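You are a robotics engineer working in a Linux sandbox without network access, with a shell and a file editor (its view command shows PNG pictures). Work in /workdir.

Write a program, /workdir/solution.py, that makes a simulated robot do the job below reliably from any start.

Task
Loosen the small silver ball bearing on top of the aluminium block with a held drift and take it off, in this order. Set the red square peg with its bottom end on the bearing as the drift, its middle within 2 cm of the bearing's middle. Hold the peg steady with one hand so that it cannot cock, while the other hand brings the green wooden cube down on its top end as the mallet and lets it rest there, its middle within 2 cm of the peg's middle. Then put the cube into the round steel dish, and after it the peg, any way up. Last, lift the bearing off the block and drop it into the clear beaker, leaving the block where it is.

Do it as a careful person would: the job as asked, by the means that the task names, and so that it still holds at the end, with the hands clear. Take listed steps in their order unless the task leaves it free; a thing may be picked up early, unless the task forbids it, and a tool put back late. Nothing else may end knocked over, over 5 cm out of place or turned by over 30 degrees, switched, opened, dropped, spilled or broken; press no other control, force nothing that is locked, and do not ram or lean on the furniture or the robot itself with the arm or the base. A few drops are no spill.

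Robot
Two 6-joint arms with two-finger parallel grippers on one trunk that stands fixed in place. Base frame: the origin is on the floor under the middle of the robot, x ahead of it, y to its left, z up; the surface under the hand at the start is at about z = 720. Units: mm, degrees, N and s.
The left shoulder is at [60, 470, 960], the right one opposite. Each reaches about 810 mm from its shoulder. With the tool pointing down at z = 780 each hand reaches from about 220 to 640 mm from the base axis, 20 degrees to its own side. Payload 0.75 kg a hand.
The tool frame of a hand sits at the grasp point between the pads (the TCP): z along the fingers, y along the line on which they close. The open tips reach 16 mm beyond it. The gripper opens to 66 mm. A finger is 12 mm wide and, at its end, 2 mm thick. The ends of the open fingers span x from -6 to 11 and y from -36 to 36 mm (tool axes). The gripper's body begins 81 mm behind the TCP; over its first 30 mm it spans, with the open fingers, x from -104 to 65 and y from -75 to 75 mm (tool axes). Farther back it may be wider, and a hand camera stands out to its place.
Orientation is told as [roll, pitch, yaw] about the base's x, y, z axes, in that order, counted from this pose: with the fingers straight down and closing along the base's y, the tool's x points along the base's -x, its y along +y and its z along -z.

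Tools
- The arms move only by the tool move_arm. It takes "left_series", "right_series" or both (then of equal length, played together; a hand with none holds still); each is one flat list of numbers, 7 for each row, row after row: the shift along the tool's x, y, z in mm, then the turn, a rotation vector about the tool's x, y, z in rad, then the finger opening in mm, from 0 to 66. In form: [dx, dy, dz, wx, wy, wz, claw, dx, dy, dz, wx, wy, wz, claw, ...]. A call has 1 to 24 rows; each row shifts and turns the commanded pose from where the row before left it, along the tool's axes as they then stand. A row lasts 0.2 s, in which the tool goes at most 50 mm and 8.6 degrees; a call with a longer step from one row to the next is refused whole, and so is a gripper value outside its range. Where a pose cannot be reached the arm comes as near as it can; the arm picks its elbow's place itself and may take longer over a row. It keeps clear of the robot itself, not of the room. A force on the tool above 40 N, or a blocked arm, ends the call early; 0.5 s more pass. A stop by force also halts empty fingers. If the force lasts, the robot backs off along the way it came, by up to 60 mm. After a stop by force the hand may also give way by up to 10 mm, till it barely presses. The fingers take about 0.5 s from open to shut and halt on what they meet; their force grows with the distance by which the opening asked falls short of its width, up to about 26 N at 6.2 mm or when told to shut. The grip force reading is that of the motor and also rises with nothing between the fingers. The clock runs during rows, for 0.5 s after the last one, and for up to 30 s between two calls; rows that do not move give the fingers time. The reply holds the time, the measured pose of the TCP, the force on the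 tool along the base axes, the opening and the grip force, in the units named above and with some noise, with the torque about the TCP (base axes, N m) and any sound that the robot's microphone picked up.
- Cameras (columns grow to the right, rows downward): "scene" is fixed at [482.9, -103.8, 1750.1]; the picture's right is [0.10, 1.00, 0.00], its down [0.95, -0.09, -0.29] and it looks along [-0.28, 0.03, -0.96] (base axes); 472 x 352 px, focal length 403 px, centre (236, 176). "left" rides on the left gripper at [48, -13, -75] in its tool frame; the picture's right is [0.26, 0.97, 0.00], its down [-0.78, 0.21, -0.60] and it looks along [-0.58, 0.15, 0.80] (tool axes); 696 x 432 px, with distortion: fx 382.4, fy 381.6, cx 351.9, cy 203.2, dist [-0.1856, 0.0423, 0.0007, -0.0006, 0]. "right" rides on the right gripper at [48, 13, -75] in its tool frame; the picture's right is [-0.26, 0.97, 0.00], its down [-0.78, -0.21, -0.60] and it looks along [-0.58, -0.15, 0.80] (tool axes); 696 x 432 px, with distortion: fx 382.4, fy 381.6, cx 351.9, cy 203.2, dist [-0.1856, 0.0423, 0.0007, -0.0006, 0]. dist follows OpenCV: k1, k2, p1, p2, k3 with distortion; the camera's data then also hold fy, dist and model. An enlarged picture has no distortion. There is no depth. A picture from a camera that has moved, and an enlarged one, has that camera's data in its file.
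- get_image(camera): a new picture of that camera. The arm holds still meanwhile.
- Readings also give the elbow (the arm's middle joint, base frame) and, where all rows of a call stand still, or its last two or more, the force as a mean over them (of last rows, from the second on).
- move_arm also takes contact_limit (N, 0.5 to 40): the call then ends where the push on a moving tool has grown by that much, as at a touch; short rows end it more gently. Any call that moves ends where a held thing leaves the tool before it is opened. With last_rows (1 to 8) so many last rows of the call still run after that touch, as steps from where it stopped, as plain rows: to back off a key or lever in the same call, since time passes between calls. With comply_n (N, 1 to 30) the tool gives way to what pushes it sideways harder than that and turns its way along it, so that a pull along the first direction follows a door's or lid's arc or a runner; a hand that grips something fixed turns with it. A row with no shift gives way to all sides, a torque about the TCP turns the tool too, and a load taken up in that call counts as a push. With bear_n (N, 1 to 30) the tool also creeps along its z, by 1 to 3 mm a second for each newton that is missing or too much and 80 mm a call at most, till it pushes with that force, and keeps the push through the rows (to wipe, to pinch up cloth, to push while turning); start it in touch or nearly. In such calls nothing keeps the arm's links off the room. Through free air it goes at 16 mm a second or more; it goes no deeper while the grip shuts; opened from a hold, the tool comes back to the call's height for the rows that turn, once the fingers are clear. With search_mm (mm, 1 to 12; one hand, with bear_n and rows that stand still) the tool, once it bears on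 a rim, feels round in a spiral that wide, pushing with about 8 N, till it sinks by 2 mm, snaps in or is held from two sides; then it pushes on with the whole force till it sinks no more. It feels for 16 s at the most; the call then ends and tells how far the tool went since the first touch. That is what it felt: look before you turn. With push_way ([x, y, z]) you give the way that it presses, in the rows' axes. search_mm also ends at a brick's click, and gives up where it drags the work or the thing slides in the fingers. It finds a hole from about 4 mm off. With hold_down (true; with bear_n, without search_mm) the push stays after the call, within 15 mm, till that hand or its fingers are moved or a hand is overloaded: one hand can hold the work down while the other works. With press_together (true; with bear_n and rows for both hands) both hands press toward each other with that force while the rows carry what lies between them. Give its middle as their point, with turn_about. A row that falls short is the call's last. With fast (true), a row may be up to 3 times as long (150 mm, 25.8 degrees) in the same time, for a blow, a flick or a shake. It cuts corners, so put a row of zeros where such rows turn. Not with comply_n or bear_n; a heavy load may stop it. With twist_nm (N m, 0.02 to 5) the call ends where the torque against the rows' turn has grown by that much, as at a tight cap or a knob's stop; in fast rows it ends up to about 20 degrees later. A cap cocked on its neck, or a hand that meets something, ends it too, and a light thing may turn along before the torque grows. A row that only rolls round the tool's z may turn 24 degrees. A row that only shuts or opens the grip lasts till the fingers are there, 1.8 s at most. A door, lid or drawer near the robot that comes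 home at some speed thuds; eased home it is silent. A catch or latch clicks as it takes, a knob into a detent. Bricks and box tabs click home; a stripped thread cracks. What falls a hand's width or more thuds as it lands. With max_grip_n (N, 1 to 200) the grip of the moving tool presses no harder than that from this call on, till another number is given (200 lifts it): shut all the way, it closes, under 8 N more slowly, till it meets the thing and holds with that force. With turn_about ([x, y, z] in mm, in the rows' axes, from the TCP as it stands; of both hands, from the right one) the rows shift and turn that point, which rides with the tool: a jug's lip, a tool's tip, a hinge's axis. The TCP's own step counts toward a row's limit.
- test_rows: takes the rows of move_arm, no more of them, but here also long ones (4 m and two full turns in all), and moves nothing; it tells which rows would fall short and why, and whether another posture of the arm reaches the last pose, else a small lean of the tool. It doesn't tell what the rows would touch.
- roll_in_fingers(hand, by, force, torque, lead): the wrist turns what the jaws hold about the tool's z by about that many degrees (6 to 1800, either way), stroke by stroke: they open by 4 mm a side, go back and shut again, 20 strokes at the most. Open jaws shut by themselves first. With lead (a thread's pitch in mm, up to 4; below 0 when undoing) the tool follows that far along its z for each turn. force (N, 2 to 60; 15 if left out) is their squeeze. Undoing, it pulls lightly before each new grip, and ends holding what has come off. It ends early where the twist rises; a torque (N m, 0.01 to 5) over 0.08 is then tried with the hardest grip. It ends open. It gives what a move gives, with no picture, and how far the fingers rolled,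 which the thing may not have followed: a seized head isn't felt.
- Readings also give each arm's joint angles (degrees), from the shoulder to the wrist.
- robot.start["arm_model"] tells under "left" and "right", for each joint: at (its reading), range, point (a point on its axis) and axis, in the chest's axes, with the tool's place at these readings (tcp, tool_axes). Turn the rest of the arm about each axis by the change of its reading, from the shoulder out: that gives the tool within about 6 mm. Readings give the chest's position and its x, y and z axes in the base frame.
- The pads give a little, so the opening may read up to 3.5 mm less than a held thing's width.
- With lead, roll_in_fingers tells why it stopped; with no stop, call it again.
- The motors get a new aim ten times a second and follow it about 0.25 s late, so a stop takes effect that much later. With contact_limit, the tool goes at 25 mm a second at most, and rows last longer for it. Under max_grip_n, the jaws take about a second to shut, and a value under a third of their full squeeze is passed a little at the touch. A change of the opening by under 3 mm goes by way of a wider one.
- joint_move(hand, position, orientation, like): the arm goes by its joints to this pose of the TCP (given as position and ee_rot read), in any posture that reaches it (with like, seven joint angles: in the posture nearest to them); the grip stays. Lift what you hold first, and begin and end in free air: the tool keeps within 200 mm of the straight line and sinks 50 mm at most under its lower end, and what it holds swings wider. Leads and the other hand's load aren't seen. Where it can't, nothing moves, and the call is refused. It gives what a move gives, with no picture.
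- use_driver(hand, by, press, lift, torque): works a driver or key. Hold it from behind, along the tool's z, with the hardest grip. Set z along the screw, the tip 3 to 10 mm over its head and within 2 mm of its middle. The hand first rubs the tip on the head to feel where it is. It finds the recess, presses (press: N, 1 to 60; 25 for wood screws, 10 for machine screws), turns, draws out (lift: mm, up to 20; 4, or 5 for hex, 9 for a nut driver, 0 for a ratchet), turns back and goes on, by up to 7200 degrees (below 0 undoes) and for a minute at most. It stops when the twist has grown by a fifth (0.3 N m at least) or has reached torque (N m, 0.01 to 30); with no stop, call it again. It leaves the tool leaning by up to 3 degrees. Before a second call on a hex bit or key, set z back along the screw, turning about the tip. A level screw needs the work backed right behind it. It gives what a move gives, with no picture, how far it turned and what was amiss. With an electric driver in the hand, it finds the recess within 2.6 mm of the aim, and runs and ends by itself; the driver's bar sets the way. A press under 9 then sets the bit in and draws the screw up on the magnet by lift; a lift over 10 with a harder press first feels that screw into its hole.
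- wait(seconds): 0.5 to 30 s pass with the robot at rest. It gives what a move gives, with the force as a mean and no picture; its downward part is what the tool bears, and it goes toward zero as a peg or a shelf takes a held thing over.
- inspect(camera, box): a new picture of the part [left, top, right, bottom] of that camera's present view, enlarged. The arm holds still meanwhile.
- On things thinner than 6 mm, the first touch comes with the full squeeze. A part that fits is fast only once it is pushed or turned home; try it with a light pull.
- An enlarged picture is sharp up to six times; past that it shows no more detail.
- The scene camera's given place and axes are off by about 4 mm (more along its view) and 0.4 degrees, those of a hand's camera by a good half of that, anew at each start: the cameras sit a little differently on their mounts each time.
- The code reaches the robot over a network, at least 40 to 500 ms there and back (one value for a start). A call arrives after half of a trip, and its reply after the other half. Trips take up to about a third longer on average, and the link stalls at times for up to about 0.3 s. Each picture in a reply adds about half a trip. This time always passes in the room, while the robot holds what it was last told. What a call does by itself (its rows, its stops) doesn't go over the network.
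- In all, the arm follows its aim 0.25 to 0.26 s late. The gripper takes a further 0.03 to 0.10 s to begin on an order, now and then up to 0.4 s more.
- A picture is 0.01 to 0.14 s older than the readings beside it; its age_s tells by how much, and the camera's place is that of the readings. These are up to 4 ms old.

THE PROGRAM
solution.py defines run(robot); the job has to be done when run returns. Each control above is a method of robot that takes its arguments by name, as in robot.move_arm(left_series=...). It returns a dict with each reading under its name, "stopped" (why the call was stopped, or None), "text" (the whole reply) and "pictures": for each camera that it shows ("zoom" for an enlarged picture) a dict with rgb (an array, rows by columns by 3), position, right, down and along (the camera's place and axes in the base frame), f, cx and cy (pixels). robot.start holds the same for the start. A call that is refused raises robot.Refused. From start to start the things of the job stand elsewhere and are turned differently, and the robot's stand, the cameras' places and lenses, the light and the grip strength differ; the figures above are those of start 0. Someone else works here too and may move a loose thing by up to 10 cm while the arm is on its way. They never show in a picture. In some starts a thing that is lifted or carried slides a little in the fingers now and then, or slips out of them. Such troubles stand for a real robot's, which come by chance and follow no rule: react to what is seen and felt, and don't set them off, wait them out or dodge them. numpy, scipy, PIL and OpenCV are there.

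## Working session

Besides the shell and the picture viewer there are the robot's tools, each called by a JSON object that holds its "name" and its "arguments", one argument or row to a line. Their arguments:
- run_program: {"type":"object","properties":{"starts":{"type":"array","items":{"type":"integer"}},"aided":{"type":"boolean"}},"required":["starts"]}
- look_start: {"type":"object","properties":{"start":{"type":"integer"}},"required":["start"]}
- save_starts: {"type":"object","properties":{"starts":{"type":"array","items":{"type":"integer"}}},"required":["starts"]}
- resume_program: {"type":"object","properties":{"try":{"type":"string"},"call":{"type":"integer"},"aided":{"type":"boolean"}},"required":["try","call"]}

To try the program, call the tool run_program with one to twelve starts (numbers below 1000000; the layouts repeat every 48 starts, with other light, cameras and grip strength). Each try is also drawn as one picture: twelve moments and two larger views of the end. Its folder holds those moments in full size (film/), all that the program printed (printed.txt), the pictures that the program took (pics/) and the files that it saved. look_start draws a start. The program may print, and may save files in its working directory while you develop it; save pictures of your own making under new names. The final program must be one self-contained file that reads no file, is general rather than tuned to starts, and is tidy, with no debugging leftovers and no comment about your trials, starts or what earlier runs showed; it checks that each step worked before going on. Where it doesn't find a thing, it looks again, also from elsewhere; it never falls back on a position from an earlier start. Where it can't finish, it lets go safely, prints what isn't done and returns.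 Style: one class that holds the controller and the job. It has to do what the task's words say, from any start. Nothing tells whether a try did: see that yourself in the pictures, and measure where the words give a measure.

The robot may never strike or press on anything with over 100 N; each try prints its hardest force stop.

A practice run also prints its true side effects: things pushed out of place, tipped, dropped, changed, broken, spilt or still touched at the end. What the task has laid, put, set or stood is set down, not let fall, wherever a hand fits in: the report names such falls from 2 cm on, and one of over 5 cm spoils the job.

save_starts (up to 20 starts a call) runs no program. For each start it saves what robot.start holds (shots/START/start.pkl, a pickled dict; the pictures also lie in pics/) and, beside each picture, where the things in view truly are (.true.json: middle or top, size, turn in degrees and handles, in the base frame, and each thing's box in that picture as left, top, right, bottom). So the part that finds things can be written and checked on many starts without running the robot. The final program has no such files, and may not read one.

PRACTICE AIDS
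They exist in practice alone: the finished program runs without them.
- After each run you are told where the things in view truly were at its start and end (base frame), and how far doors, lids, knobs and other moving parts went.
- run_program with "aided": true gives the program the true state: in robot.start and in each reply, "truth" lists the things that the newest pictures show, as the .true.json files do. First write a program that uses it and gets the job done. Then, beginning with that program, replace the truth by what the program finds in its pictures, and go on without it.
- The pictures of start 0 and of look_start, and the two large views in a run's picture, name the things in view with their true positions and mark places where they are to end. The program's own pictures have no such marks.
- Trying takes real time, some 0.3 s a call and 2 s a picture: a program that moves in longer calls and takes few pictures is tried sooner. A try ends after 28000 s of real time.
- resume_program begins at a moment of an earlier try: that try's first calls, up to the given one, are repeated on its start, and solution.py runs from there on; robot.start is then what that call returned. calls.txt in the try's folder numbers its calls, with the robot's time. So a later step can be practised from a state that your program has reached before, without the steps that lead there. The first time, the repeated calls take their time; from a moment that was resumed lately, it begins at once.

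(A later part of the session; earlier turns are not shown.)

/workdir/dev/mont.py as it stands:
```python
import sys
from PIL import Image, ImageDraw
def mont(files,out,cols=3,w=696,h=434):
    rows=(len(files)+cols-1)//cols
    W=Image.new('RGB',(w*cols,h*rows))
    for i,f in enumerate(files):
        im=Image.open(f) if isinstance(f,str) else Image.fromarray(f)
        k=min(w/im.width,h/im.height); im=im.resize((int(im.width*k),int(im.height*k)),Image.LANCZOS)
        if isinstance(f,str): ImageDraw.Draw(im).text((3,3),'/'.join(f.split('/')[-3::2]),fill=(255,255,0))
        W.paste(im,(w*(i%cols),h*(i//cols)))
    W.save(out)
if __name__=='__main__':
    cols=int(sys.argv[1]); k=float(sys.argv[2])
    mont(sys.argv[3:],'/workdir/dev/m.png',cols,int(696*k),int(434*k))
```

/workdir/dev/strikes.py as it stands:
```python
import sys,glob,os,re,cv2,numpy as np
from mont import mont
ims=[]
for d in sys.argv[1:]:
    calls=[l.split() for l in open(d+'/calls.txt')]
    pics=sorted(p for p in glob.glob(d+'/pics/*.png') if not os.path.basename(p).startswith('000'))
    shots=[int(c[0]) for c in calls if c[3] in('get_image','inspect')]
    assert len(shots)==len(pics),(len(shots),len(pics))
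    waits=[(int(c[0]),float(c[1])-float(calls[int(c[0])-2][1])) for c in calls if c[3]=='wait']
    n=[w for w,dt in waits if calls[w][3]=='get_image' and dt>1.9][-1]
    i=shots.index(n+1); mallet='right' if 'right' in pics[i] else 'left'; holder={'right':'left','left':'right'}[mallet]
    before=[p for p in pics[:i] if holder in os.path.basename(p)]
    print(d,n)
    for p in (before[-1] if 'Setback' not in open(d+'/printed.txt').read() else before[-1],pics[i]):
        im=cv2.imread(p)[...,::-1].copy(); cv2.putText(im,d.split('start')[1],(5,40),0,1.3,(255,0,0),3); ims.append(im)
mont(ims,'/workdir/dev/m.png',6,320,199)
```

{"name": "run_program", "arguments": {
  "starts": [57612,57613,57614,57615,57616,57617,57618,57619,57620,57621,57622,57623]
}}

```text
start 57612: the program ran to its end; ended at 371 s after 201 calls; force stops 0; side effects: none; picture: runs/057_start57612/film.png
truly, at the start (base frame, mm): square peg middle [436.0, 161.0, 757.0], turned -42.0 degrees; ball bearing middle [420.0, -50.0, 769.0], turned -90.0 degrees; wooden cube middle [445.0, -196.0, 740.0], turned 46.0 degrees; steel parts dish middle [295.0, -171.0, 741.0], turned -82.0 degrees; lab beaker middle [306.0, 46.0, 767.0], turned 141.0 degrees; aluminium block middle [420.0, -50.0, 743.0], turned -90.0 degrees; keyboard middle [700.0, 190.0, 733.0], turned -87.0 degrees; video lead middle [616.0, 457.0, 755.0]
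truly, at the end (base frame, mm): square peg middle [273.0, -157.0, 771.0], turned 150.0 degrees; ball bearing middle [306.0, 47.0, 727.0], turned -86.0 degrees; wooden cube middle [316.0, -183.0, 754.0], turned -30.0 degrees; steel parts dish middle [295.0, -171.0, 741.0], turned -82.0 degrees; lab beaker middle [306.0, 46.0, 767.0], turned 141.0 degrees; log book middle [458.0, 810.0, 1060.0], turned -88.0 degrees; video lead middle [616.0, 457.0, 755.0]; computer tower middle [460.0, 812.0, 888.0], turned -90.0 degrees
The job is done.

start 57613: the program ran to its end; ended at 446 s after 217 calls; force stops 0; side effects: none; picture: runs/057_start57613/film.png
truly, at the start (base frame, mm): square peg middle [454.0, 120.0, 757.0], turned 125.0 degrees; ball bearing middle [470.0, 0.0, 769.0], turned -90.0 degrees; wooden cube middle [493.0, -191.0, 740.0], turned -123.0 degrees; steel parts dish middle [304.0, -217.0, 741.0], turned 133.0 degrees; lab beaker middle [310.0, 132.0, 767.0], turned 165.0 degrees; aluminium block middle [470.0, 0.0, 743.0], turned -90.0 degrees
truly, at the end (base frame, mm): square peg middle [317.0, -240.0, 771.0], turned -60.0 degrees; ball bearing middle [296.0, 141.0, 727.0], turned -85.0 degrees; wooden cube middle [293.0, -196.0, 754.0], turned 30.0 degrees; steel parts dish middle [304.0, -217.0, 741.0], turned 133.0 degrees; lab beaker middle [310.0, 132.0, 767.0], turned 165.0 degrees; log book middle [508.0, 860.0, 1060.0], turned -88.0 degrees; video lead middle [666.0, 508.0, 755.0]
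The job is done.

start 57614: the program ran to its end; ended at 448 s after 202 calls; force stops 0; side effects: none; picture: runs/057_start57614/film.png
truly, at the start (base frame, mm): square peg middle [339.0, 140.0, 757.0], turned 151.0 degrees; ball bearing middle [470.0, 0.0, 769.0], turned -90.0 degrees; wooden cube middle [496.0, -194.0, 740.0], turned 166.0 degrees; steel parts dish middle [301.0, -45.0, 741.0], turned -174.0 degrees; lab beaker middle [308.0, 249.0, 767.0], turned 29.0 degrees; aluminium block middle [470.0, 0.0, 743.0], turned -90.0 degrees
truly, at the end (base frame, mm): square peg middle [276.0, -44.0, 771.0], turned -179.0 degrees; ball bearing middle [304.0, 259.0, 727.0], turned -90.0 degrees; wooden cube middle [327.0, -47.0, 754.0], turned 90.0 degrees; steel parts dish middle [301.0, -45.0, 741.0], turned -174.0 degrees; lab beaker middle [308.0, 249.0, 767.0], turned 28.0 degrees; log book middle [508.0, 860.0, 1060.0], turned -88.0 degrees; video lead middle [666.0, 508.0, 755.0]
The job is done.

start 57615: the program ran to its end; ended at 395 s after 225 calls; force stops 0; side effects: none; picture: runs/057_start57615/film.png
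truly, at the start (base frame, mm): square peg middle [342.0, -3.0, 757.0], turned 151.0 degrees; ball bearing middle [420.0, -50.0, 769.0], turned -90.0 degrees; wooden cube middle [424.0, -145.0, 740.0], turned -176.0 degrees; steel parts dish middle [295.0, -263.0, 741.0], turned 81.0 degrees; lab beaker middle [417.0, 150.0, 767.0], turned -158.0 degrees; aluminium block middle [420.0, -50.0, 743.0], turned -90.0 degrees
truly, at the end (base frame, mm): square peg middle [317.0, -277.0, 771.0], turned -121.0 degrees; ball bearing middle [412.0, 152.0, 727.0], turned -90.0 degrees; wooden cube middle [274.0, -249.0, 754.0], turned -120.0 degrees; steel parts dish middle [295.0, -263.0, 741.0], turned 81.0 degrees; lab beaker middle [417.0, 150.0, 767.0], turned -158.0 degrees; log book middle [458.0, 810.0, 1060.0], turned -88.0 degrees; video lead middle [616.0, 457.0, 755.0]; computer tower middle [460.0, 812.0, 888.0], turned -90.0 degrees
The job is done.

start 57616: the program ran to its end; ended at 468 s after 201 calls; force stops 0; side effects: none; picture: runs/057_start57616/film.png
truly, at the start (base frame, mm): square peg middle [461.0, 189.0, 757.0], turned -127.0 degrees; ball bearing middle [420.0, 0.0, 769.0], turned -90.0 degrees; wooden cube middle [342.0, -149.0, 740.0], turned 157.0 degrees; steel parts dish middle [271.0, -278.0, 741.0], turned 90.0 degrees; lab beaker middle [318.0, 202.0, 767.0], turned -101.0 degrees; aluminium block middle [420.0, 0.0, 743.0], turned -90.0 degrees
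truly, at the end (base frame, mm): square peg middle [299.0, -279.0, 771.0], turned 90.0 degrees; ball bearing middle [317.0, 201.0, 727.0], turned -91.0 degrees; wooden cube middle [248.0, -279.0, 754.0], turned -180.0 degrees; steel parts dish middle [271.0, -278.0, 741.0], turned 90.0 degrees; lab beaker middle [318.0, 202.0, 767.0], turned -101.0 degrees; video lead middle [616.0, 507.0, 755.0]; log book middle [458.0, 860.0, 1060.0], turned -88.0 degrees
The job is done.

start 57617: the program ran to its end; ended at 359 s after 210 calls; force stops 0; side effects: none; picture: runs/057_start57617/film.png
truly, at the start (base frame, mm): square peg middle [385.0, 41.0, 757.0], turned 140.0 degrees; ball bearing middle [470.0, -50.0, 769.0], turned -90.0 degrees; wooden cube middle [508.0, -263.0, 740.0], turned 17.0 degrees; steel parts dish middle [292.0, -213.0, 741.0], turned -102.0 degrees; lab beaker middle [368.0, 159.0, 767.0], turned 7.0 degrees; aluminium block middle [470.0, -50.0, 743.0], turned -90.0 degrees
truly, at the end (base frame, mm): square peg middle [315.0, -226.0, 771.0], turned -120.0 degrees; ball bearing middle [359.0, 167.0, 727.0], turned -86.0 degrees; wooden cube middle [271.0, -199.0, 754.0], turned 59.0 degrees; steel parts dish middle [292.0, -213.0, 741.0], turned -102.0 degrees; lab beaker middle [368.0, 159.0, 767.0], turned 7.0 degrees; log book middle [508.0, 810.0, 1060.0], turned -88.0 degrees; computer tower middle [510.0, 812.0, 888.0], turned -90.0 degrees; video lead middle [666.0, 458.0, 755.0]
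The job is done.

start 57618: the program ran to its end; ended at 543 s after 265 calls; force stops 0; side effects: none; picture: runs/057_start57618/film.png
truly, at the start (base frame, mm): square peg middle [568.0, 122.0, 757.0], turned -109.0 degrees; ball bearing middle [470.0, -50.0, 769.0], turned -90.0 degrees; wooden cube middle [533.0, -204.0, 740.0], turned 105.0 degrees; steel parts dish middle [330.0, -150.0, 741.0], turned 80.0 degrees; lab beaker middle [342.0, 158.0, 767.0], turned -16.0 degrees; aluminium block middle [470.0, -50.0, 743.0], turned -90.0 degrees
truly, at the end (base frame, mm): square peg middle [344.0, -171.0, 771.0], turned 120.0 degrees; ball bearing middle [348.0, 154.0, 727.0], turned 151.0 degrees; wooden cube middle [319.0, -126.0, 754.0], turned 120.0 degrees; steel parts dish middle [330.0, -150.0, 741.0], turned 80.0 degrees; lab beaker middle [342.0, 158.0, 767.0], turned -16.0 degrees; log book middle [508.0, 810.0, 1060.0], turned -88.0 degrees; computer tower middle [510.0, 812.0, 888.0], turned -90.0 degrees; video lead middle [666.0, 457.0, 755.0]
Setback: the right camera does not see the cube in its place.
The job is done.

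start 57619: the program ran to its end; ended at 408 s after 229 calls; force stops 0; side effects: none; picture: runs/057_start57619/film.png
truly, at the start (base frame, mm): square peg middle [474.0, 14.0, 757.0], turned 105.0 degrees; ball bearing middle [420.0, -100.0, 769.0], turned -90.0 degrees; wooden cube middle [418.0, -362.0, 740.0], turned 119.0 degrees; steel parts dish middle [329.0, -225.0, 741.0], turned -91.0 degrees; lab beaker middle [268.0, -61.0, 767.0], turned -77.0 degrees; aluminium block middle [420.0, -100.0, 743.0], turned -90.0 degrees
truly, at the end (base frame, mm): square peg middle [317.0, -203.0, 771.0], turned 120.0 degrees; ball bearing middle [268.0, -63.0, 727.0], turned -85.0 degrees; wooden cube middle [343.0, -244.0, 754.0], turned -149.0 degrees; steel parts dish middle [329.0, -225.0, 741.0], turned -91.0 degrees; lab beaker middle [268.0, -61.0, 767.0], turned -77.0 degrees; log book middle [458.0, 760.0, 1060.0], turned -88.0 degrees; computer tower middle [460.0, 762.0, 888.0], turned -90.0 degrees; video lead middle [616.0, 407.0, 755.0]
Setback: the cube has been moved.
The job is done.

start 57620: the program ran to its end; ended at 441 s after 211 calls; force stops 0; side effects: none; picture: runs/057_start57620/film.png
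truly, at the start (base frame, mm): square peg middle [549.0, 251.0, 757.0], turned 152.0 degrees; ball bearing middle [470.0, 0.0, 769.0], turned -90.0 degrees; wooden cube middle [467.0, -219.0, 740.0], turned -29.0 degrees; steel parts dish middle [304.0, -139.0, 741.0], turned 4.0 degrees; lab beaker middle [279.0, 71.0, 767.0], turned -137.0 degrees; aluminium block middle [470.0, 0.0, 743.0], turned -90.0 degrees
truly, at the end (base frame, mm): square peg middle [318.0, -162.0, 771.0], turned -60.0 degrees; ball bearing middle [278.0, 72.0, 727.0], turned -85.0 degrees; wooden cube middle [293.0, -116.0, 754.0], turned 120.0 degrees; steel parts dish middle [304.0, -139.0, 741.0], turned 5.0 degrees; lab beaker middle [279.0, 71.0, 767.0], turned -137.0 degrees; log book middle [508.0, 860.0, 1060.0], turned -88.0 degrees; video lead middle [666.0, 507.0, 755.0]
The job is done.

start 57621: the program ran to its end; ended at 437 s after 225 calls; force stops 0; side effects: none; picture: runs/057_start57621/film.png
truly, at the start (base frame, mm): square peg middle [596.0, 75.0, 757.0], turned 101.0 degrees; ball bearing middle [470.0, -50.0, 769.0], turned -90.0 degrees; wooden cube middle [483.0, -171.0, 740.0], turned 143.0 degrees; steel parts dish middle [316.0, -286.0, 741.0], turned 94.0 degrees; lab beaker middle [410.0, 224.0, 767.0], turned 180.0 degrees; aluminium block middle [470.0, -50.0, 743.0], turned -90.0 degrees
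truly, at the end (base frame, mm): square peg middle [327.0, -308.0, 771.0], turned 120.0 degrees; ball bearing middle [407.0, 224.0, 727.0], turned -85.0 degrees; wooden cube middle [303.0, -264.0, 754.0], turned 119.0 degrees; steel parts dish middle [316.0, -286.0, 741.0], turned 94.0 degrees; lab beaker middle [410.0, 224.0, 767.0], turned 180.0 degrees; log book middle [508.0, 810.0, 1060.0], turned -88.0 degrees; computer tower middle [510.0, 812.0, 888.0], turned -90.0 degrees; video lead middle [666.0, 458.0, 755.0]
Setback: the cube has been moved.
The job is done.

start 57622: the program ran to its end; ended at 405 s after 221 calls; force stops 0; side effects: none; picture: runs/057_start57622/film.png
truly, at the start (base frame, mm): square peg middle [404.0, 127.0, 757.0], turned 116.0 degrees; ball bearing middle [420.0, -50.0, 769.0], turned -90.0 degrees; wooden cube middle [452.0, -279.0, 740.0], turned -31.0 degrees; steel parts dish middle [270.0, -334.0, 741.0], turned -38.0 degrees; lab beaker middle [312.0, 100.0, 767.0], turned 105.0 degrees; aluminium block middle [420.0, -50.0, 743.0], turned -90.0 degrees
truly, at the end (base frame, mm): square peg middle [247.0, -320.0, 771.0], turned -121.0 degrees; ball bearing middle [308.0, 108.0, 727.0], turned 164.0 degrees; wooden cube middle [290.0, -344.0, 754.0], turned -31.0 degrees; steel parts dish middle [270.0, -334.0, 741.0], turned -38.0 degrees; lab beaker middle [312.0, 100.0, 767.0], turned 105.0 degrees; log book middle [458.0, 810.0, 1060.0], turned -88.0 degrees; video lead middle [616.0, 458.0, 755.0]; computer tower middle [460.0, 812.0, 888.0], turned -90.0 degrees
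Setback: the cube is not where it was.
The job is done.

start 57623: the program ran to its end; ended at 403 s after 200 calls; force stops 0; side effects: none; picture: runs/057_start57623/film.png
truly, at the start (base frame, mm): square peg middle [323.0, -30.0, 757.0], turned 44.0 degrees; ball bearing middle [370.0, -100.0, 769.0], turned -90.0 degrees; wooden cube middle [498.0, -216.0, 740.0], turned -64.0 degrees; steel parts dish middle [278.0, -241.0, 741.0], turned 12.0 degrees; lab beaker middle [252.0, 149.0, 767.0], turned -122.0 degrees; aluminium block middle [370.0, -100.0, 743.0], turned -90.0 degrees; keyboard middle [650.0, 140.0, 733.0], turned -87.0 degrees
truly, at the end (base frame, mm): square peg middle [301.0, -253.0, 771.0], turned 59.0 degrees; ball bearing middle [251.0, 150.0, 727.0], turned -130.0 degrees; wooden cube middle [257.0, -227.0, 754.0], turned 60.0 degrees; steel parts dish middle [278.0, -241.0, 741.0], turned 12.0 degrees; lab beaker middle [252.0, 149.0, 767.0], turned -122.0 degrees; log book middle [408.0, 760.0, 1060.0], turned -88.0 degrees; computer tower middle [410.0, 762.0, 888.0], turned -90.0 degrees; video lead middle [566.0, 407.0, 755.0]
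The job is done.
```

```bash
cd /workdir && python3 dev/strikes.py runs/057_* ; ls runs/057_start57618 runs/057_start57618/film
```

```text
runs/057_start57612 92
runs/057_start57613 100
runs/057_start57614 94
runs/057_start57615 116
runs/057_start57616 90
runs/057_start57617 103
runs/057_start57618 154
runs/057_start57619 121
runs/057_start57620 100
runs/057_start57621 118
runs/057_start57622 112
runs/057_start57623 94
runs/057_start57618:
calls.txt
film
film.png
pics
printed.txt
solution.py

runs/057_start57618/film:
00_0s.png
01_12s.png
02_61s.png
03_100s.png
04_130s.png
05_172s.png
06_257s.png
07_333s.png
08_402s.png
09_429s.png
10_514s.png
11_543s.png
```

View /workdir/dev/m.png

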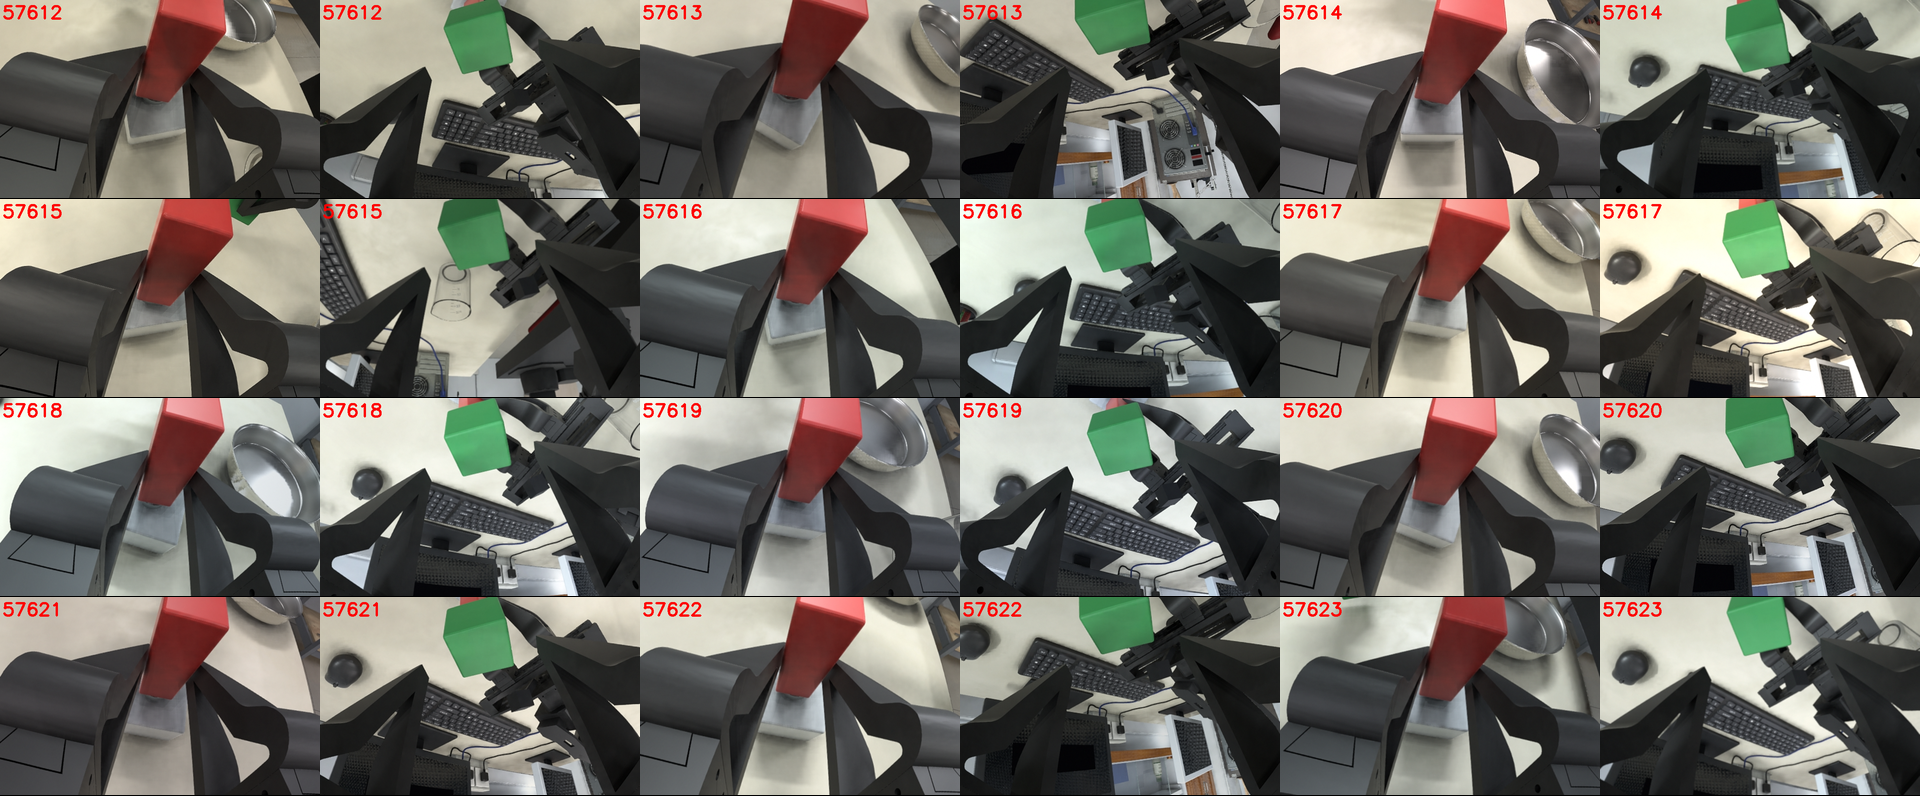

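```bash
cd /workdir && cat dev/around.py; echo; awk '{print $1,$2,$4,$5,$6}' runs/057_start57618/calls.txt | sed -n 1,160p | cut -c1-60 | paste - - - -; grep -n "does not see the" solution.py
```

```text
import sys,glob,os,cv2
from mont import mont
d=sys.argv[1]; calls=[l.split() for l in open(d+'/calls.txt')]
pics=sorted(p for p in glob.glob(d+'/pics/*.png') if not os.path.basename(p).startswith('000'))
shots=[int(c[0]) for c in calls if c[3] in('get_image','inspect')]
assert len(shots)==len(pics)
ims=[]; kinds=sys.argv[2].split(',')
for r in sys.argv[3:]:
    a,b=map(int,r.split('-'))
    for n,p in zip(shots,pics):
        if a<=n<=b and any(k in os.path.basename(p) for k in kinds):
            im=cv2.resize(cv2.imread(p)[...,::-1].copy(),(696,432)); cv2.putText(im,f'{n} {os.path.basename(p)[4]}',(5,40),0,1.3,(255,0,0),3); ims.append(im)
mont(ims,'/workdir/dev/m.png',5,384,239); print(len(ims))

1 2.6 joint_move  	2 5.4 joint_move  	3 5.6 get_image  	4 6.2 inspect  
5 6.6 get_image  	6 7.1 inspect  	7 7.5 get_image  	8 8.5 inspect  
9 9.0 get_image  	10 11.2 inspect  	11 11.8 get_image  	12 14.3 inspect  
13 14.8 inspect  	14 15.2 get_image  	15 16.0 get_image  	16 24.2 move_arm  
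17 27.1 move_arm  	18 27.3 get_image  	19 27.7 get_image  	20 29.3 move_arm  
21 32.9 move_arm  	22 33.1 get_image  	23 36.8 move_arm  	24 38.7 move_arm  
25 38.9 get_image  	26 41.7 move_arm  	27 45.1 move_arm  	28 45.3 get_image  
29 51.8 move_arm  	30 53.0 move_arm  	31 53.3 get_image  	32 53.7 get_image  
33 57.5 move_arm  	34 57.8 get_image  	35 60.6 move_arm  	36 62.5 move_arm  
37 64.9 move_arm  	38 67.0 move_arm  	39 69.1 move_arm  	40 71.3 move_arm  
41 73.4 move_arm  	42 73.7 get_image  	43 77.4 move_arm  	44 77.6 get_image  
45 79.0 move_arm  	46 84.7 move_arm  	47 87.8 move_arm  	48 88.1 inspect  
49 94.2 move_arm  	50 99.7 move_arm  	51 101.5 move_arm  	52 101.8 get_image  
53 102.3 get_image  	54 103.9 move_arm  	55 106.6 move_arm  	56 106.8 get_image  
57 110.5 move_arm  	58 110.7 get_image  	59 113.8 move_arm  	60 117.3 move_arm  
61 117.6 get_image  	62 123.8 move_arm  	63 126.4 move_arm  	64 126.6 get_image  
65 127.1 get_image  	66 129.8 move_arm  	67 130.0 get_image  	68 130.4 get_image  
69 132.6 wait  	70 138.4 move_arm  	71 141.2 move_arm  	72 141.4 inspect  
73 141.8 inspect  	74 142.2 inspect  	75 142.6 get_image  	76 143.5 inspect  
77 143.9 inspect  	78 144.3 inspect  	79 144.7 inspect  	80 145.0 get_image  
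81 145.5 get_image  	82 149.1 move_arm  	83 149.4 get_image  	84 151.0 move_arm  
85 156.8 move_arm  	86 162.4 move_arm  	87 164.7 move_arm  	88 171.4 move_arm  
89 171.8 get_image  	90 172.2 get_image  	91 174.6 move_arm  	92 174.9 get_image  
93 178.6 move_arm  	94 180.6 move_arm  	95 180.8 get_image  	96 184.2 move_arm  
97 187.6 move_arm  	98 187.9 get_image  	99 191.2 move_arm  	100 191.4 get_image  
101 194.3 move_arm  	102 196.8 move_arm  	103 198.9 move_arm  	104 201.1 move_arm  
105 203.3 move_arm  	106 205.6 move_arm  	107 205.8 get_image  	108 209.7 move_arm  
109 210.0 get_image  	110 213.5 move_arm  	111 219.0 move_arm  	112 225.1 move_arm  
113 230.6 move_arm  	114 232.6 move_arm  	115 232.8 get_image  	116 233.3 get_image  
117 234.9 move_arm  	118 237.6 move_arm  	119 237.8 get_image  	120 241.5 move_arm  
121 243.5 move_arm  	122 243.7 get_image  	123 246.6 move_arm  	124 250.1 move_arm  
125 250.3 get_image  	126 256.3 move_arm  	127 256.6 get_image  	128 257.1 get_image  
129 259.6 move_arm  	130 259.9 get_image  	131 263.5 move_arm  	132 265.4 move_arm  
133 265.9 get_image  	134 268.0 move_arm  	135 268.3 get_image  	136 271.5 move_arm  
137 274.8 move_arm  	138 275.1 get_image  	139 275.5 get_image  	140 281.2 move_arm  
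141 281.4 get_image  	142 281.9 get_image  	143 285.8 move_arm  	144 286.1 get_image  
145 289.0 move_arm  	146 291.1 move_arm  	147 293.2 move_arm  	148 295.4 move_arm  
149 297.5 move_arm  	150 297.8 get_image  	151 305.4 move_arm  	152 305.7 get_image  
153 309.2 move_arm  	154 311.9 wait  	155 312.2 get_image  	156 315.6 move_arm  
157 315.9 get_image  	158 316.3 get_image  	159 318.8 move_arm  	160 319.0 get_image  
1445:        raise RuntimeError(f'the {hand} camera does not see the {name} in its place')
```

View /workdir/runs/057_start57618/film.png

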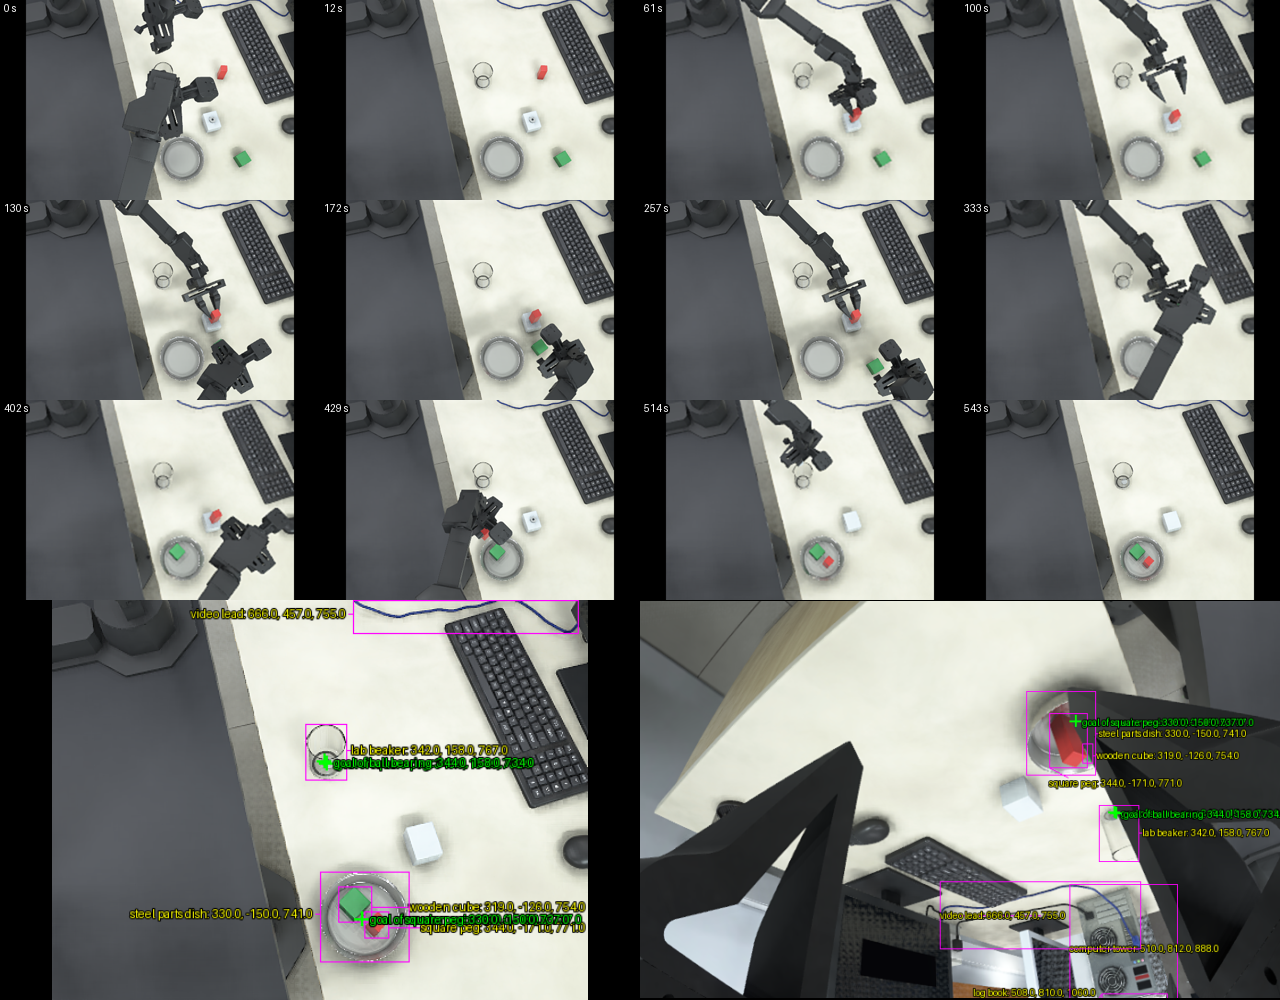

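```bash
cd /workdir/dev && python3 around.py ../runs/057_start57618 right,scene 52-80; sed -n 60,70p ../runs/057_start57618/calls.txt | cut -c1-200
```

```text
6
60 117.3 s move_arm
61 117.6 s get_image
62 123.8 s move_arm
63 126.4 s move_arm
64 126.6 s get_image
65 127.1 s get_image
66 129.8 s move_arm
67 130.0 s get_image
68 130.4 s get_image
69 132.6 s wait
70 138.4 s move_arm
```

View /workdir/dev/m.png

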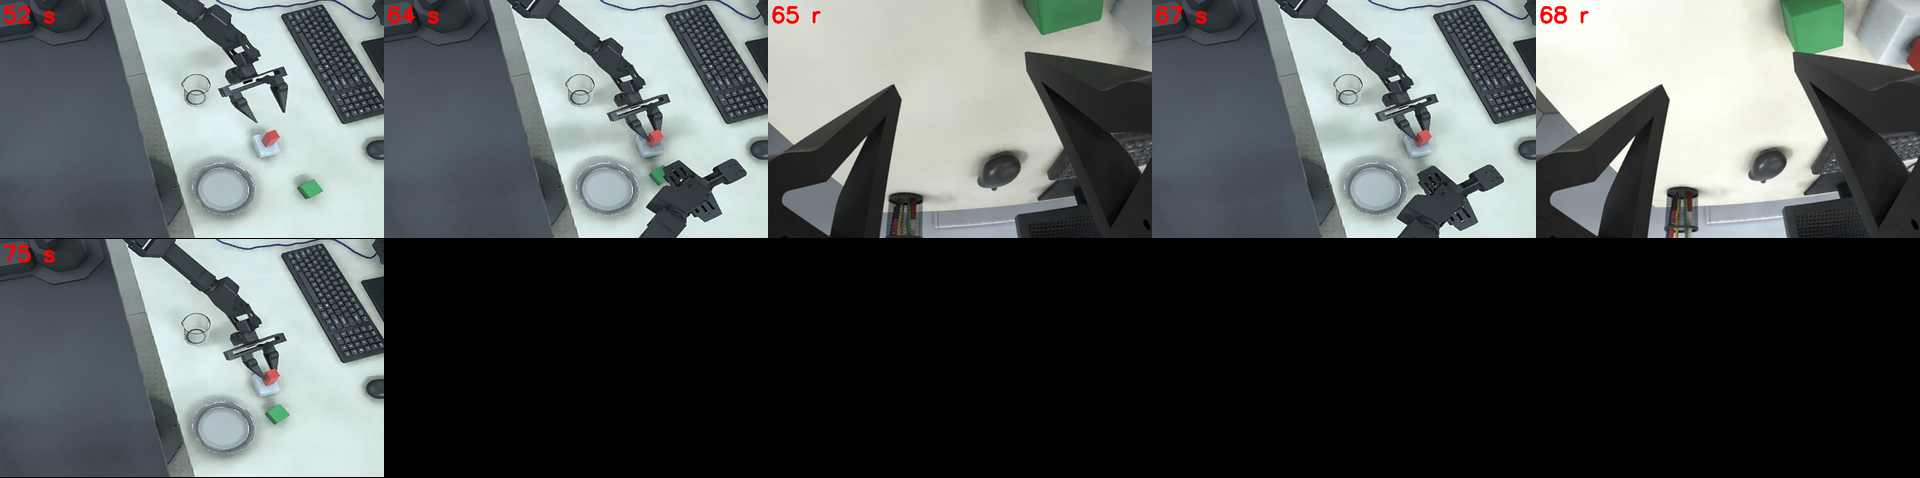

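{"name": "run_program", "arguments": {
  "starts": [57624,57625,57626,57627,57628,57629,57630,57631,57632,57633,57634,57635]
}}

```text
start 57624: the program ran to its end; ended at 453 s after 202 calls; force stops 0; side effects: none; picture: runs/058_start57624/film.png
truly, at the start (base frame, mm): square peg middle [460.0, 97.0, 757.0], turned -83.0 degrees; ball bearing middle [420.0, -50.0, 769.0], turned -90.0 degrees; wooden cube middle [524.0, -292.0, 740.0], turned -180.0 degrees; steel parts dish middle [346.0, -194.0, 741.0], turned -82.0 degrees; lab beaker middle [267.0, 110.0, 767.0], turned -95.0 degrees; aluminium block middle [420.0, -50.0, 743.0], turned -90.0 degrees
truly, at the end (base frame, mm): square peg middle [348.0, -220.0, 771.0], turned -91.0 degrees; ball bearing middle [267.0, 109.0, 727.0], turned -89.0 degrees; wooden cube middle [347.0, -171.0, 754.0], turned 180.0 degrees; steel parts dish middle [346.0, -194.0, 741.0], turned -82.0 degrees; lab beaker middle [267.0, 110.0, 767.0], turned -95.0 degrees; log book middle [458.0, 810.0, 1060.0], turned -88.0 degrees; video lead middle [616.0, 457.0, 755.0]; computer tower middle [460.0, 812.0, 888.0], turned -90.0 degrees
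The job is done.

start 57625: the program ran to its end; ended at 387 s after 199 calls; force stops 0; side effects: none; picture: runs/058_start57625/film.png
truly, at the start (base frame, mm): square peg middle [321.0, 18.0, 757.0], turned 100.0 degrees; ball bearing middle [420.0, -50.0, 769.0], turned -90.0 degrees; wooden cube middle [501.0, -342.0, 740.0], turned -169.0 degrees; steel parts dish middle [303.0, -142.0, 741.0], turned -85.0 degrees; lab beaker middle [236.0, 191.0, 767.0], turned -177.0 degrees; aluminium block middle [420.0, -50.0, 743.0], turned -90.0 degrees
truly, at the end (base frame, mm): square peg middle [327.0, -152.0, 771.0], turned 150.0 degrees; wooden cube middle [283.0, -129.0, 754.0], turned 60.0 degrees; steel parts dish middle [303.0, -142.0, 741.0], turned -85.0 degrees; lab beaker middle [236.0, 191.0, 767.0], turned -177.0 degrees; log book middle [458.0, 810.0, 1060.0], turned -88.0 degrees; video lead middle [616.0, 457.0, 755.0]; computer tower middle [460.0, 812.0, 888.0], turned -90.0 degrees
The job is done.

start 57626: the program ran to its end; ended at 396 s after 199 calls; force stops 0; side effects: none; picture: runs/058_start57626/film.png
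truly, at the start (base frame, mm): square peg middle [497.0, 205.0, 757.0], turned -98.0 degrees; ball bearing middle [470.0, -50.0, 769.0], turned -90.0 degrees; wooden cube middle [509.0, -308.0, 740.0], turned 82.0 degrees; steel parts dish middle [362.0, -255.0, 741.0], turned -103.0 degrees; lab beaker middle [426.0, 106.0, 767.0], turned 75.0 degrees; aluminium block middle [470.0, -50.0, 743.0], turned -90.0 degrees
truly, at the end (base frame, mm): square peg middle [377.0, -277.0, 771.0], turned 30.0 degrees; ball bearing middle [433.0, 95.0, 727.0], turned 151.0 degrees; wooden cube middle [352.0, -232.0, 754.0], turned 120.0 degrees; steel parts dish middle [362.0, -255.0, 741.0], turned -103.0 degrees; lab beaker middle [426.0, 106.0, 767.0], turned 74.0 degrees; log book middle [508.0, 810.0, 1060.0], turned -88.0 degrees; computer tower middle [510.0, 812.0, 888.0], turned -90.0 degrees; video lead middle [666.0, 458.0, 755.0]
The job is done.

start 57627: the program ran to its end; ended at 399 s after 197 calls; force stops 0; side effects: none; picture: runs/058_start57627/film.png
truly, at the start (base frame, mm): square peg middle [548.0, 49.0, 757.0], turned -133.0 degrees; ball bearing middle [420.0, -100.0, 769.0], turned -90.0 degrees; wooden cube middle [459.0, -356.0, 740.0], turned -135.0 degrees; steel parts dish middle [312.0, -237.0, 741.0], turned -11.0 degrees; lab beaker middle [330.0, 49.0, 767.0], turned -133.0 degrees; aluminium block middle [420.0, -100.0, 743.0], turned -90.0 degrees
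truly, at the end (base frame, mm): square peg middle [288.0, -224.0, 771.0], turned -120.0 degrees; ball bearing middle [328.0, 48.0, 727.0], turned -85.0 degrees; wooden cube middle [333.0, -248.0, 754.0], turned -30.0 degrees; steel parts dish middle [312.0, -237.0, 741.0], turned -11.0 degrees; lab beaker middle [330.0, 49.0, 767.0], turned -133.0 degrees; log book middle [458.0, 760.0, 1060.0], turned -88.0 degrees; computer tower middle [460.0, 762.0, 888.0], turned -90.0 degrees; video lead middle [616.0, 407.0, 755.0]
The job is done.

start 57628: the program ran to its end; ended at 415 s after 204 calls; force stops 0; side effects: none; picture: runs/058_start57628/film.png
truly, at the start (base frame, mm): square peg middle [468.0, 187.0, 757.0], turned 141.0 degrees; ball bearing middle [420.0, -50.0, 769.0], turned -90.0 degrees; wooden cube middle [450.0, -317.0, 740.0], turned -134.0 degrees; steel parts dish middle [312.0, -238.0, 741.0], turned 103.0 degrees; lab beaker middle [331.0, 196.0, 767.0], turned 48.0 degrees; aluminium block middle [420.0, -50.0, 743.0], turned -90.0 degrees; keyboard middle [700.0, 190.0, 733.0], turned -87.0 degrees; video lead middle [616.0, 457.0, 755.0]
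truly, at the end (base frame, mm): square peg middle [335.0, -251.0, 771.0], turned -120.0 degrees; ball bearing middle [324.0, 209.0, 727.0], turned -91.0 degrees; wooden cube middle [293.0, -225.0, 754.0], turned -30.0 degrees; steel parts dish middle [312.0, -238.0, 741.0], turned 103.0 degrees; lab beaker middle [331.0, 196.0, 767.0], turned 48.0 degrees; log book middle [458.0, 810.0, 1060.0], turned -88.0 degrees; video lead middle [616.0, 457.0, 755.0]; computer tower middle [460.0, 812.0, 888.0], turned -90.0 degrees
The job is done.

start 57629: the program ran to its end; ended at 398 s after 207 calls; force stops 0; side effects: none; picture: runs/058_start57629/film.png
truly, at the start (base frame, mm): square peg middle [495.0, 217.0, 757.0], turned 139.0 degrees; ball bearing middle [420.0, -50.0, 769.0], turned -90.0 degrees; wooden cube middle [505.0, -218.0, 740.0], turned 9.0 degrees; steel parts dish middle [307.0, -292.0, 741.0], turned -143.0 degrees; lab beaker middle [279.0, 29.0, 767.0], turned 114.0 degrees; aluminium block middle [420.0, -50.0, 743.0], turned -90.0 degrees
truly, at the end (base frame, mm): square peg middle [329.0, -306.0, 771.0], turned 59.0 degrees; ball bearing middle [278.0, 28.0, 727.0], turned -90.0 degrees; wooden cube middle [286.0, -279.0, 754.0], turned 59.0 degrees; steel parts dish middle [307.0, -292.0, 741.0], turned -143.0 degrees; lab beaker middle [279.0, 29.0, 767.0], turned 114.0 degrees; log book middle [458.0, 810.0, 1060.0], turned -88.0 degrees; video lead middle [616.0, 457.0, 755.0]; computer tower middle [460.0, 812.0, 888.0], turned -90.0 degrees
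The job is done.

start 57630: the program ran to its end; ended at 369 s after 198 calls; force stops 0; side effects: none; picture: runs/058_start57630/film.png
truly, at the start (base frame, mm): square peg middle [465.0, 141.0, 757.0], turned 156.0 degrees; ball bearing middle [470.0, -50.0, 769.0], turned -90.0 degrees; wooden cube middle [561.0, -306.0, 740.0], turned 134.0 degrees; steel parts dish middle [334.0, -272.0, 741.0], turned 67.0 degrees; lab beaker middle [268.0, 55.0, 767.0], turned -119.0 degrees; aluminium block middle [470.0, -50.0, 743.0], turned -90.0 degrees
truly, at the end (base frame, mm): square peg middle [322.0, -249.0, 771.0], turned 120.0 degrees; ball bearing middle [266.0, 53.0, 727.0], turned -89.0 degrees; wooden cube middle [347.0, -293.0, 754.0], turned -151.0 degrees; steel parts dish middle [334.0, -272.0, 741.0], turned 67.0 degrees; lab beaker middle [268.0, 55.0, 767.0], turned -119.0 degrees; log book middle [508.0, 810.0, 1060.0], turned -88.0 degrees; computer tower middle [510.0, 812.0, 888.0], turned -90.0 degrees; video lead middle [666.0, 457.0, 755.0]
The job is done.

start 57631: the program ran to its end; ended at 422 s after 202 calls; force stops 0; side effects: none; picture: runs/058_start57631/film.png
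truly, at the start (base frame, mm): square peg middle [526.0, 50.0, 757.0], turned -62.0 degrees; ball bearing middle [420.0, -50.0, 769.0], turned -90.0 degrees; wooden cube middle [543.0, -253.0, 740.0], turned -111.0 degrees; steel parts dish middle [278.0, -203.0, 741.0], turned 41.0 degrees; lab beaker middle [252.0, 64.0, 767.0], turned -73.0 degrees; aluminium block middle [420.0, -50.0, 743.0], turned -90.0 degrees
truly, at the end (base frame, mm): square peg middle [264.0, -180.0, 771.0], turned -60.0 degrees; ball bearing middle [253.0, 61.0, 727.0], turned -85.0 degrees; wooden cube middle [290.0, -221.0, 754.0], turned -60.0 degrees; steel parts dish middle [278.0, -203.0, 741.0], turned 41.0 degrees; lab beaker middle [252.0, 64.0, 767.0], turned -73.0 degrees; log book middle [458.0, 810.0, 1060.0], turned -88.0 degrees; video lead middle [616.0, 457.0, 755.0]; computer tower middle [460.0, 812.0, 888.0], turned -90.0 degrees
The job is done.

start 57632: the program ran to its end; ended at 462 s after 227 calls; force stops 0; side effects: none; picture: runs/058_start57632/film.png
truly, at the start (base frame, mm): square peg middle [447.0, 203.0, 757.0], turned 26.0 degrees; ball bearing middle [470.0, 0.0, 769.0], turned -90.0 degrees; wooden cube middle [531.0, -84.0, 740.0], turned -148.0 degrees; steel parts dish middle [304.0, -149.0, 741.0], turned -152.0 degrees; lab beaker middle [303.0, 73.0, 767.0], turned 7.0 degrees; aluminium block middle [470.0, 0.0, 743.0], turned -90.0 degrees
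truly, at the end (base frame, mm): square peg middle [318.0, -170.0, 771.0], turned -150.0 degrees; ball bearing middle [301.0, 77.0, 727.0], turned -168.0 degrees; wooden cube middle [294.0, -126.0, 754.0], turned -60.0 degrees; steel parts dish middle [304.0, -149.0, 741.0], turned -152.0 degrees; lab beaker middle [303.0, 73.0, 767.0], turned 7.0 degrees; log book middle [508.0, 860.0, 1060.0], turned -88.0 degrees; video lead middle [666.0, 508.0, 755.0]
The job is done.

start 57633: the program ran to its end; ended at 467 s after 225 calls; force stops 0; side effects: none; picture: runs/058_start57633/film.png
truly, at the start (base frame, mm): square peg middle [613.0, 141.0, 757.0], turned 64.0 degrees; ball bearing middle [520.0, 50.0, 769.0], turned -90.0 degrees; wooden cube middle [572.0, -198.0, 740.0], turned -65.0 degrees; steel parts dish middle [347.0, -144.0, 741.0], turned 73.0 degrees; lab beaker middle [405.0, 164.0, 767.0], turned 135.0 degrees; aluminium block middle [520.0, 50.0, 743.0], turned -90.0 degrees
truly, at the end (base frame, mm): square peg middle [325.0, -131.0, 771.0], turned 45.0 degrees; ball bearing middle [407.0, 165.0, 727.0], turned -86.0 degrees; wooden cube middle [370.0, -155.0, 754.0], turned -119.0 degrees; steel parts dish middle [347.0, -144.0, 741.0], turned 73.0 degrees; lab beaker middle [405.0, 164.0, 767.0], turned 135.0 degrees
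The job is done.

start 57634: the program ran to its end; ended at 378 s after 225 calls; force stops 0; side effects: none; picture: runs/058_start57634/film.png
truly, at the start (base frame, mm): square peg middle [588.0, 153.0, 757.0], turned 2.0 degrees; ball bearing middle [470.0, 0.0, 769.0], turned -90.0 degrees; wooden cube middle [588.0, -252.0, 740.0], turned -81.0 degrees; steel parts dish middle [362.0, -140.0, 741.0], turned -106.0 degrees; lab beaker middle [363.0, 34.0, 767.0], turned -90.0 degrees; aluminium block middle [470.0, 0.0, 743.0], turned -90.0 degrees
truly, at the end (base frame, mm): square peg middle [338.0, -126.0, 771.0], turned 59.0 degrees; ball bearing middle [361.0, 33.0, 727.0], turned 167.0 degrees; wooden cube middle [382.0, -152.0, 754.0], turned 150.0 degrees; steel parts dish middle [362.0, -140.0, 741.0], turned -106.0 degrees; lab beaker middle [363.0, 34.0, 767.0], turned -90.0 degrees; log book middle [508.0, 860.0, 1060.0], turned -88.0 degrees; video lead middle [666.0, 508.0, 755.0]
The job is done.

start 57635: the program ran to its end; ended at 470 s after 246 calls; force stops 0; side effects: none; picture: runs/058_start57635/film.png
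truly, at the start (base frame, mm): square peg middle [478.0, 18.0, 757.0], turned 31.0 degrees; ball bearing middle [470.0, -100.0, 769.0], turned -90.0 degrees; wooden cube middle [556.0, -130.0, 740.0], turned 141.0 degrees; steel parts dish middle [294.0, -234.0, 741.0], turned -10.0 degrees; lab beaker middle [302.0, 163.0, 767.0], turned -61.0 degrees; aluminium block middle [470.0, -100.0, 743.0], turned -90.0 degrees
truly, at the end (base frame, mm): square peg middle [282.0, -209.0, 771.0], turned 30.0 degrees; ball bearing middle [306.0, 166.0, 727.0], turned -86.0 degrees; wooden cube middle [306.0, -252.0, 754.0], turned -150.0 degrees; steel parts dish middle [294.0, -234.0, 741.0], turned -10.0 degrees; lab beaker middle [302.0, 163.0, 767.0], turned -61.0 degrees; log book middle [508.0, 760.0, 1060.0], turned -88.0 degrees; computer tower middle [510.0, 762.0, 888.0], turned -90.0 degrees; video lead middle [666.0, 407.0, 755.0]
Setback: the cube is not where it was.
The job is done.
```

```bash
cd /workdir && python3 dev/strikes.py runs/058_* && cp dev/m.png dev/m_strikes58.png; ls runs/058_start57625/pics | tail -14; tail -12 runs/058_start57625/calls.txt
```

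```text
runs/058_start57624 96
runs/058_start57625 90
runs/058_start57626 91
runs/058_start57627 88
runs/058_start57628 84
runs/058_start57629 95
runs/058_start57630 90
runs/058_start57631 91
runs/058_start57632 115
runs/058_start57633 115
runs/058_start57634 115
runs/058_start57635 137
224_zoom.json
224_zoom.png
225_zoom.json
225_zoom.png
226_zoom.json
226_zoom.png
227_zoom.json
227_zoom.png
228_zoom.json
228_zoom.png
229_left.json
229_left.png
230_right.json
230_right.png
188 377.5 s move_arm
189 383.1 s move_arm
190 384.4 s move_arm
191 384.6 s inspect
192 384.8 s inspect
193 385.1 s inspect
194 385.4 s inspect
195 385.7 s inspect
196 386.1 s inspect
197 386.4 s inspect
198 386.6 s get_image
199 387.1 s get_image
```

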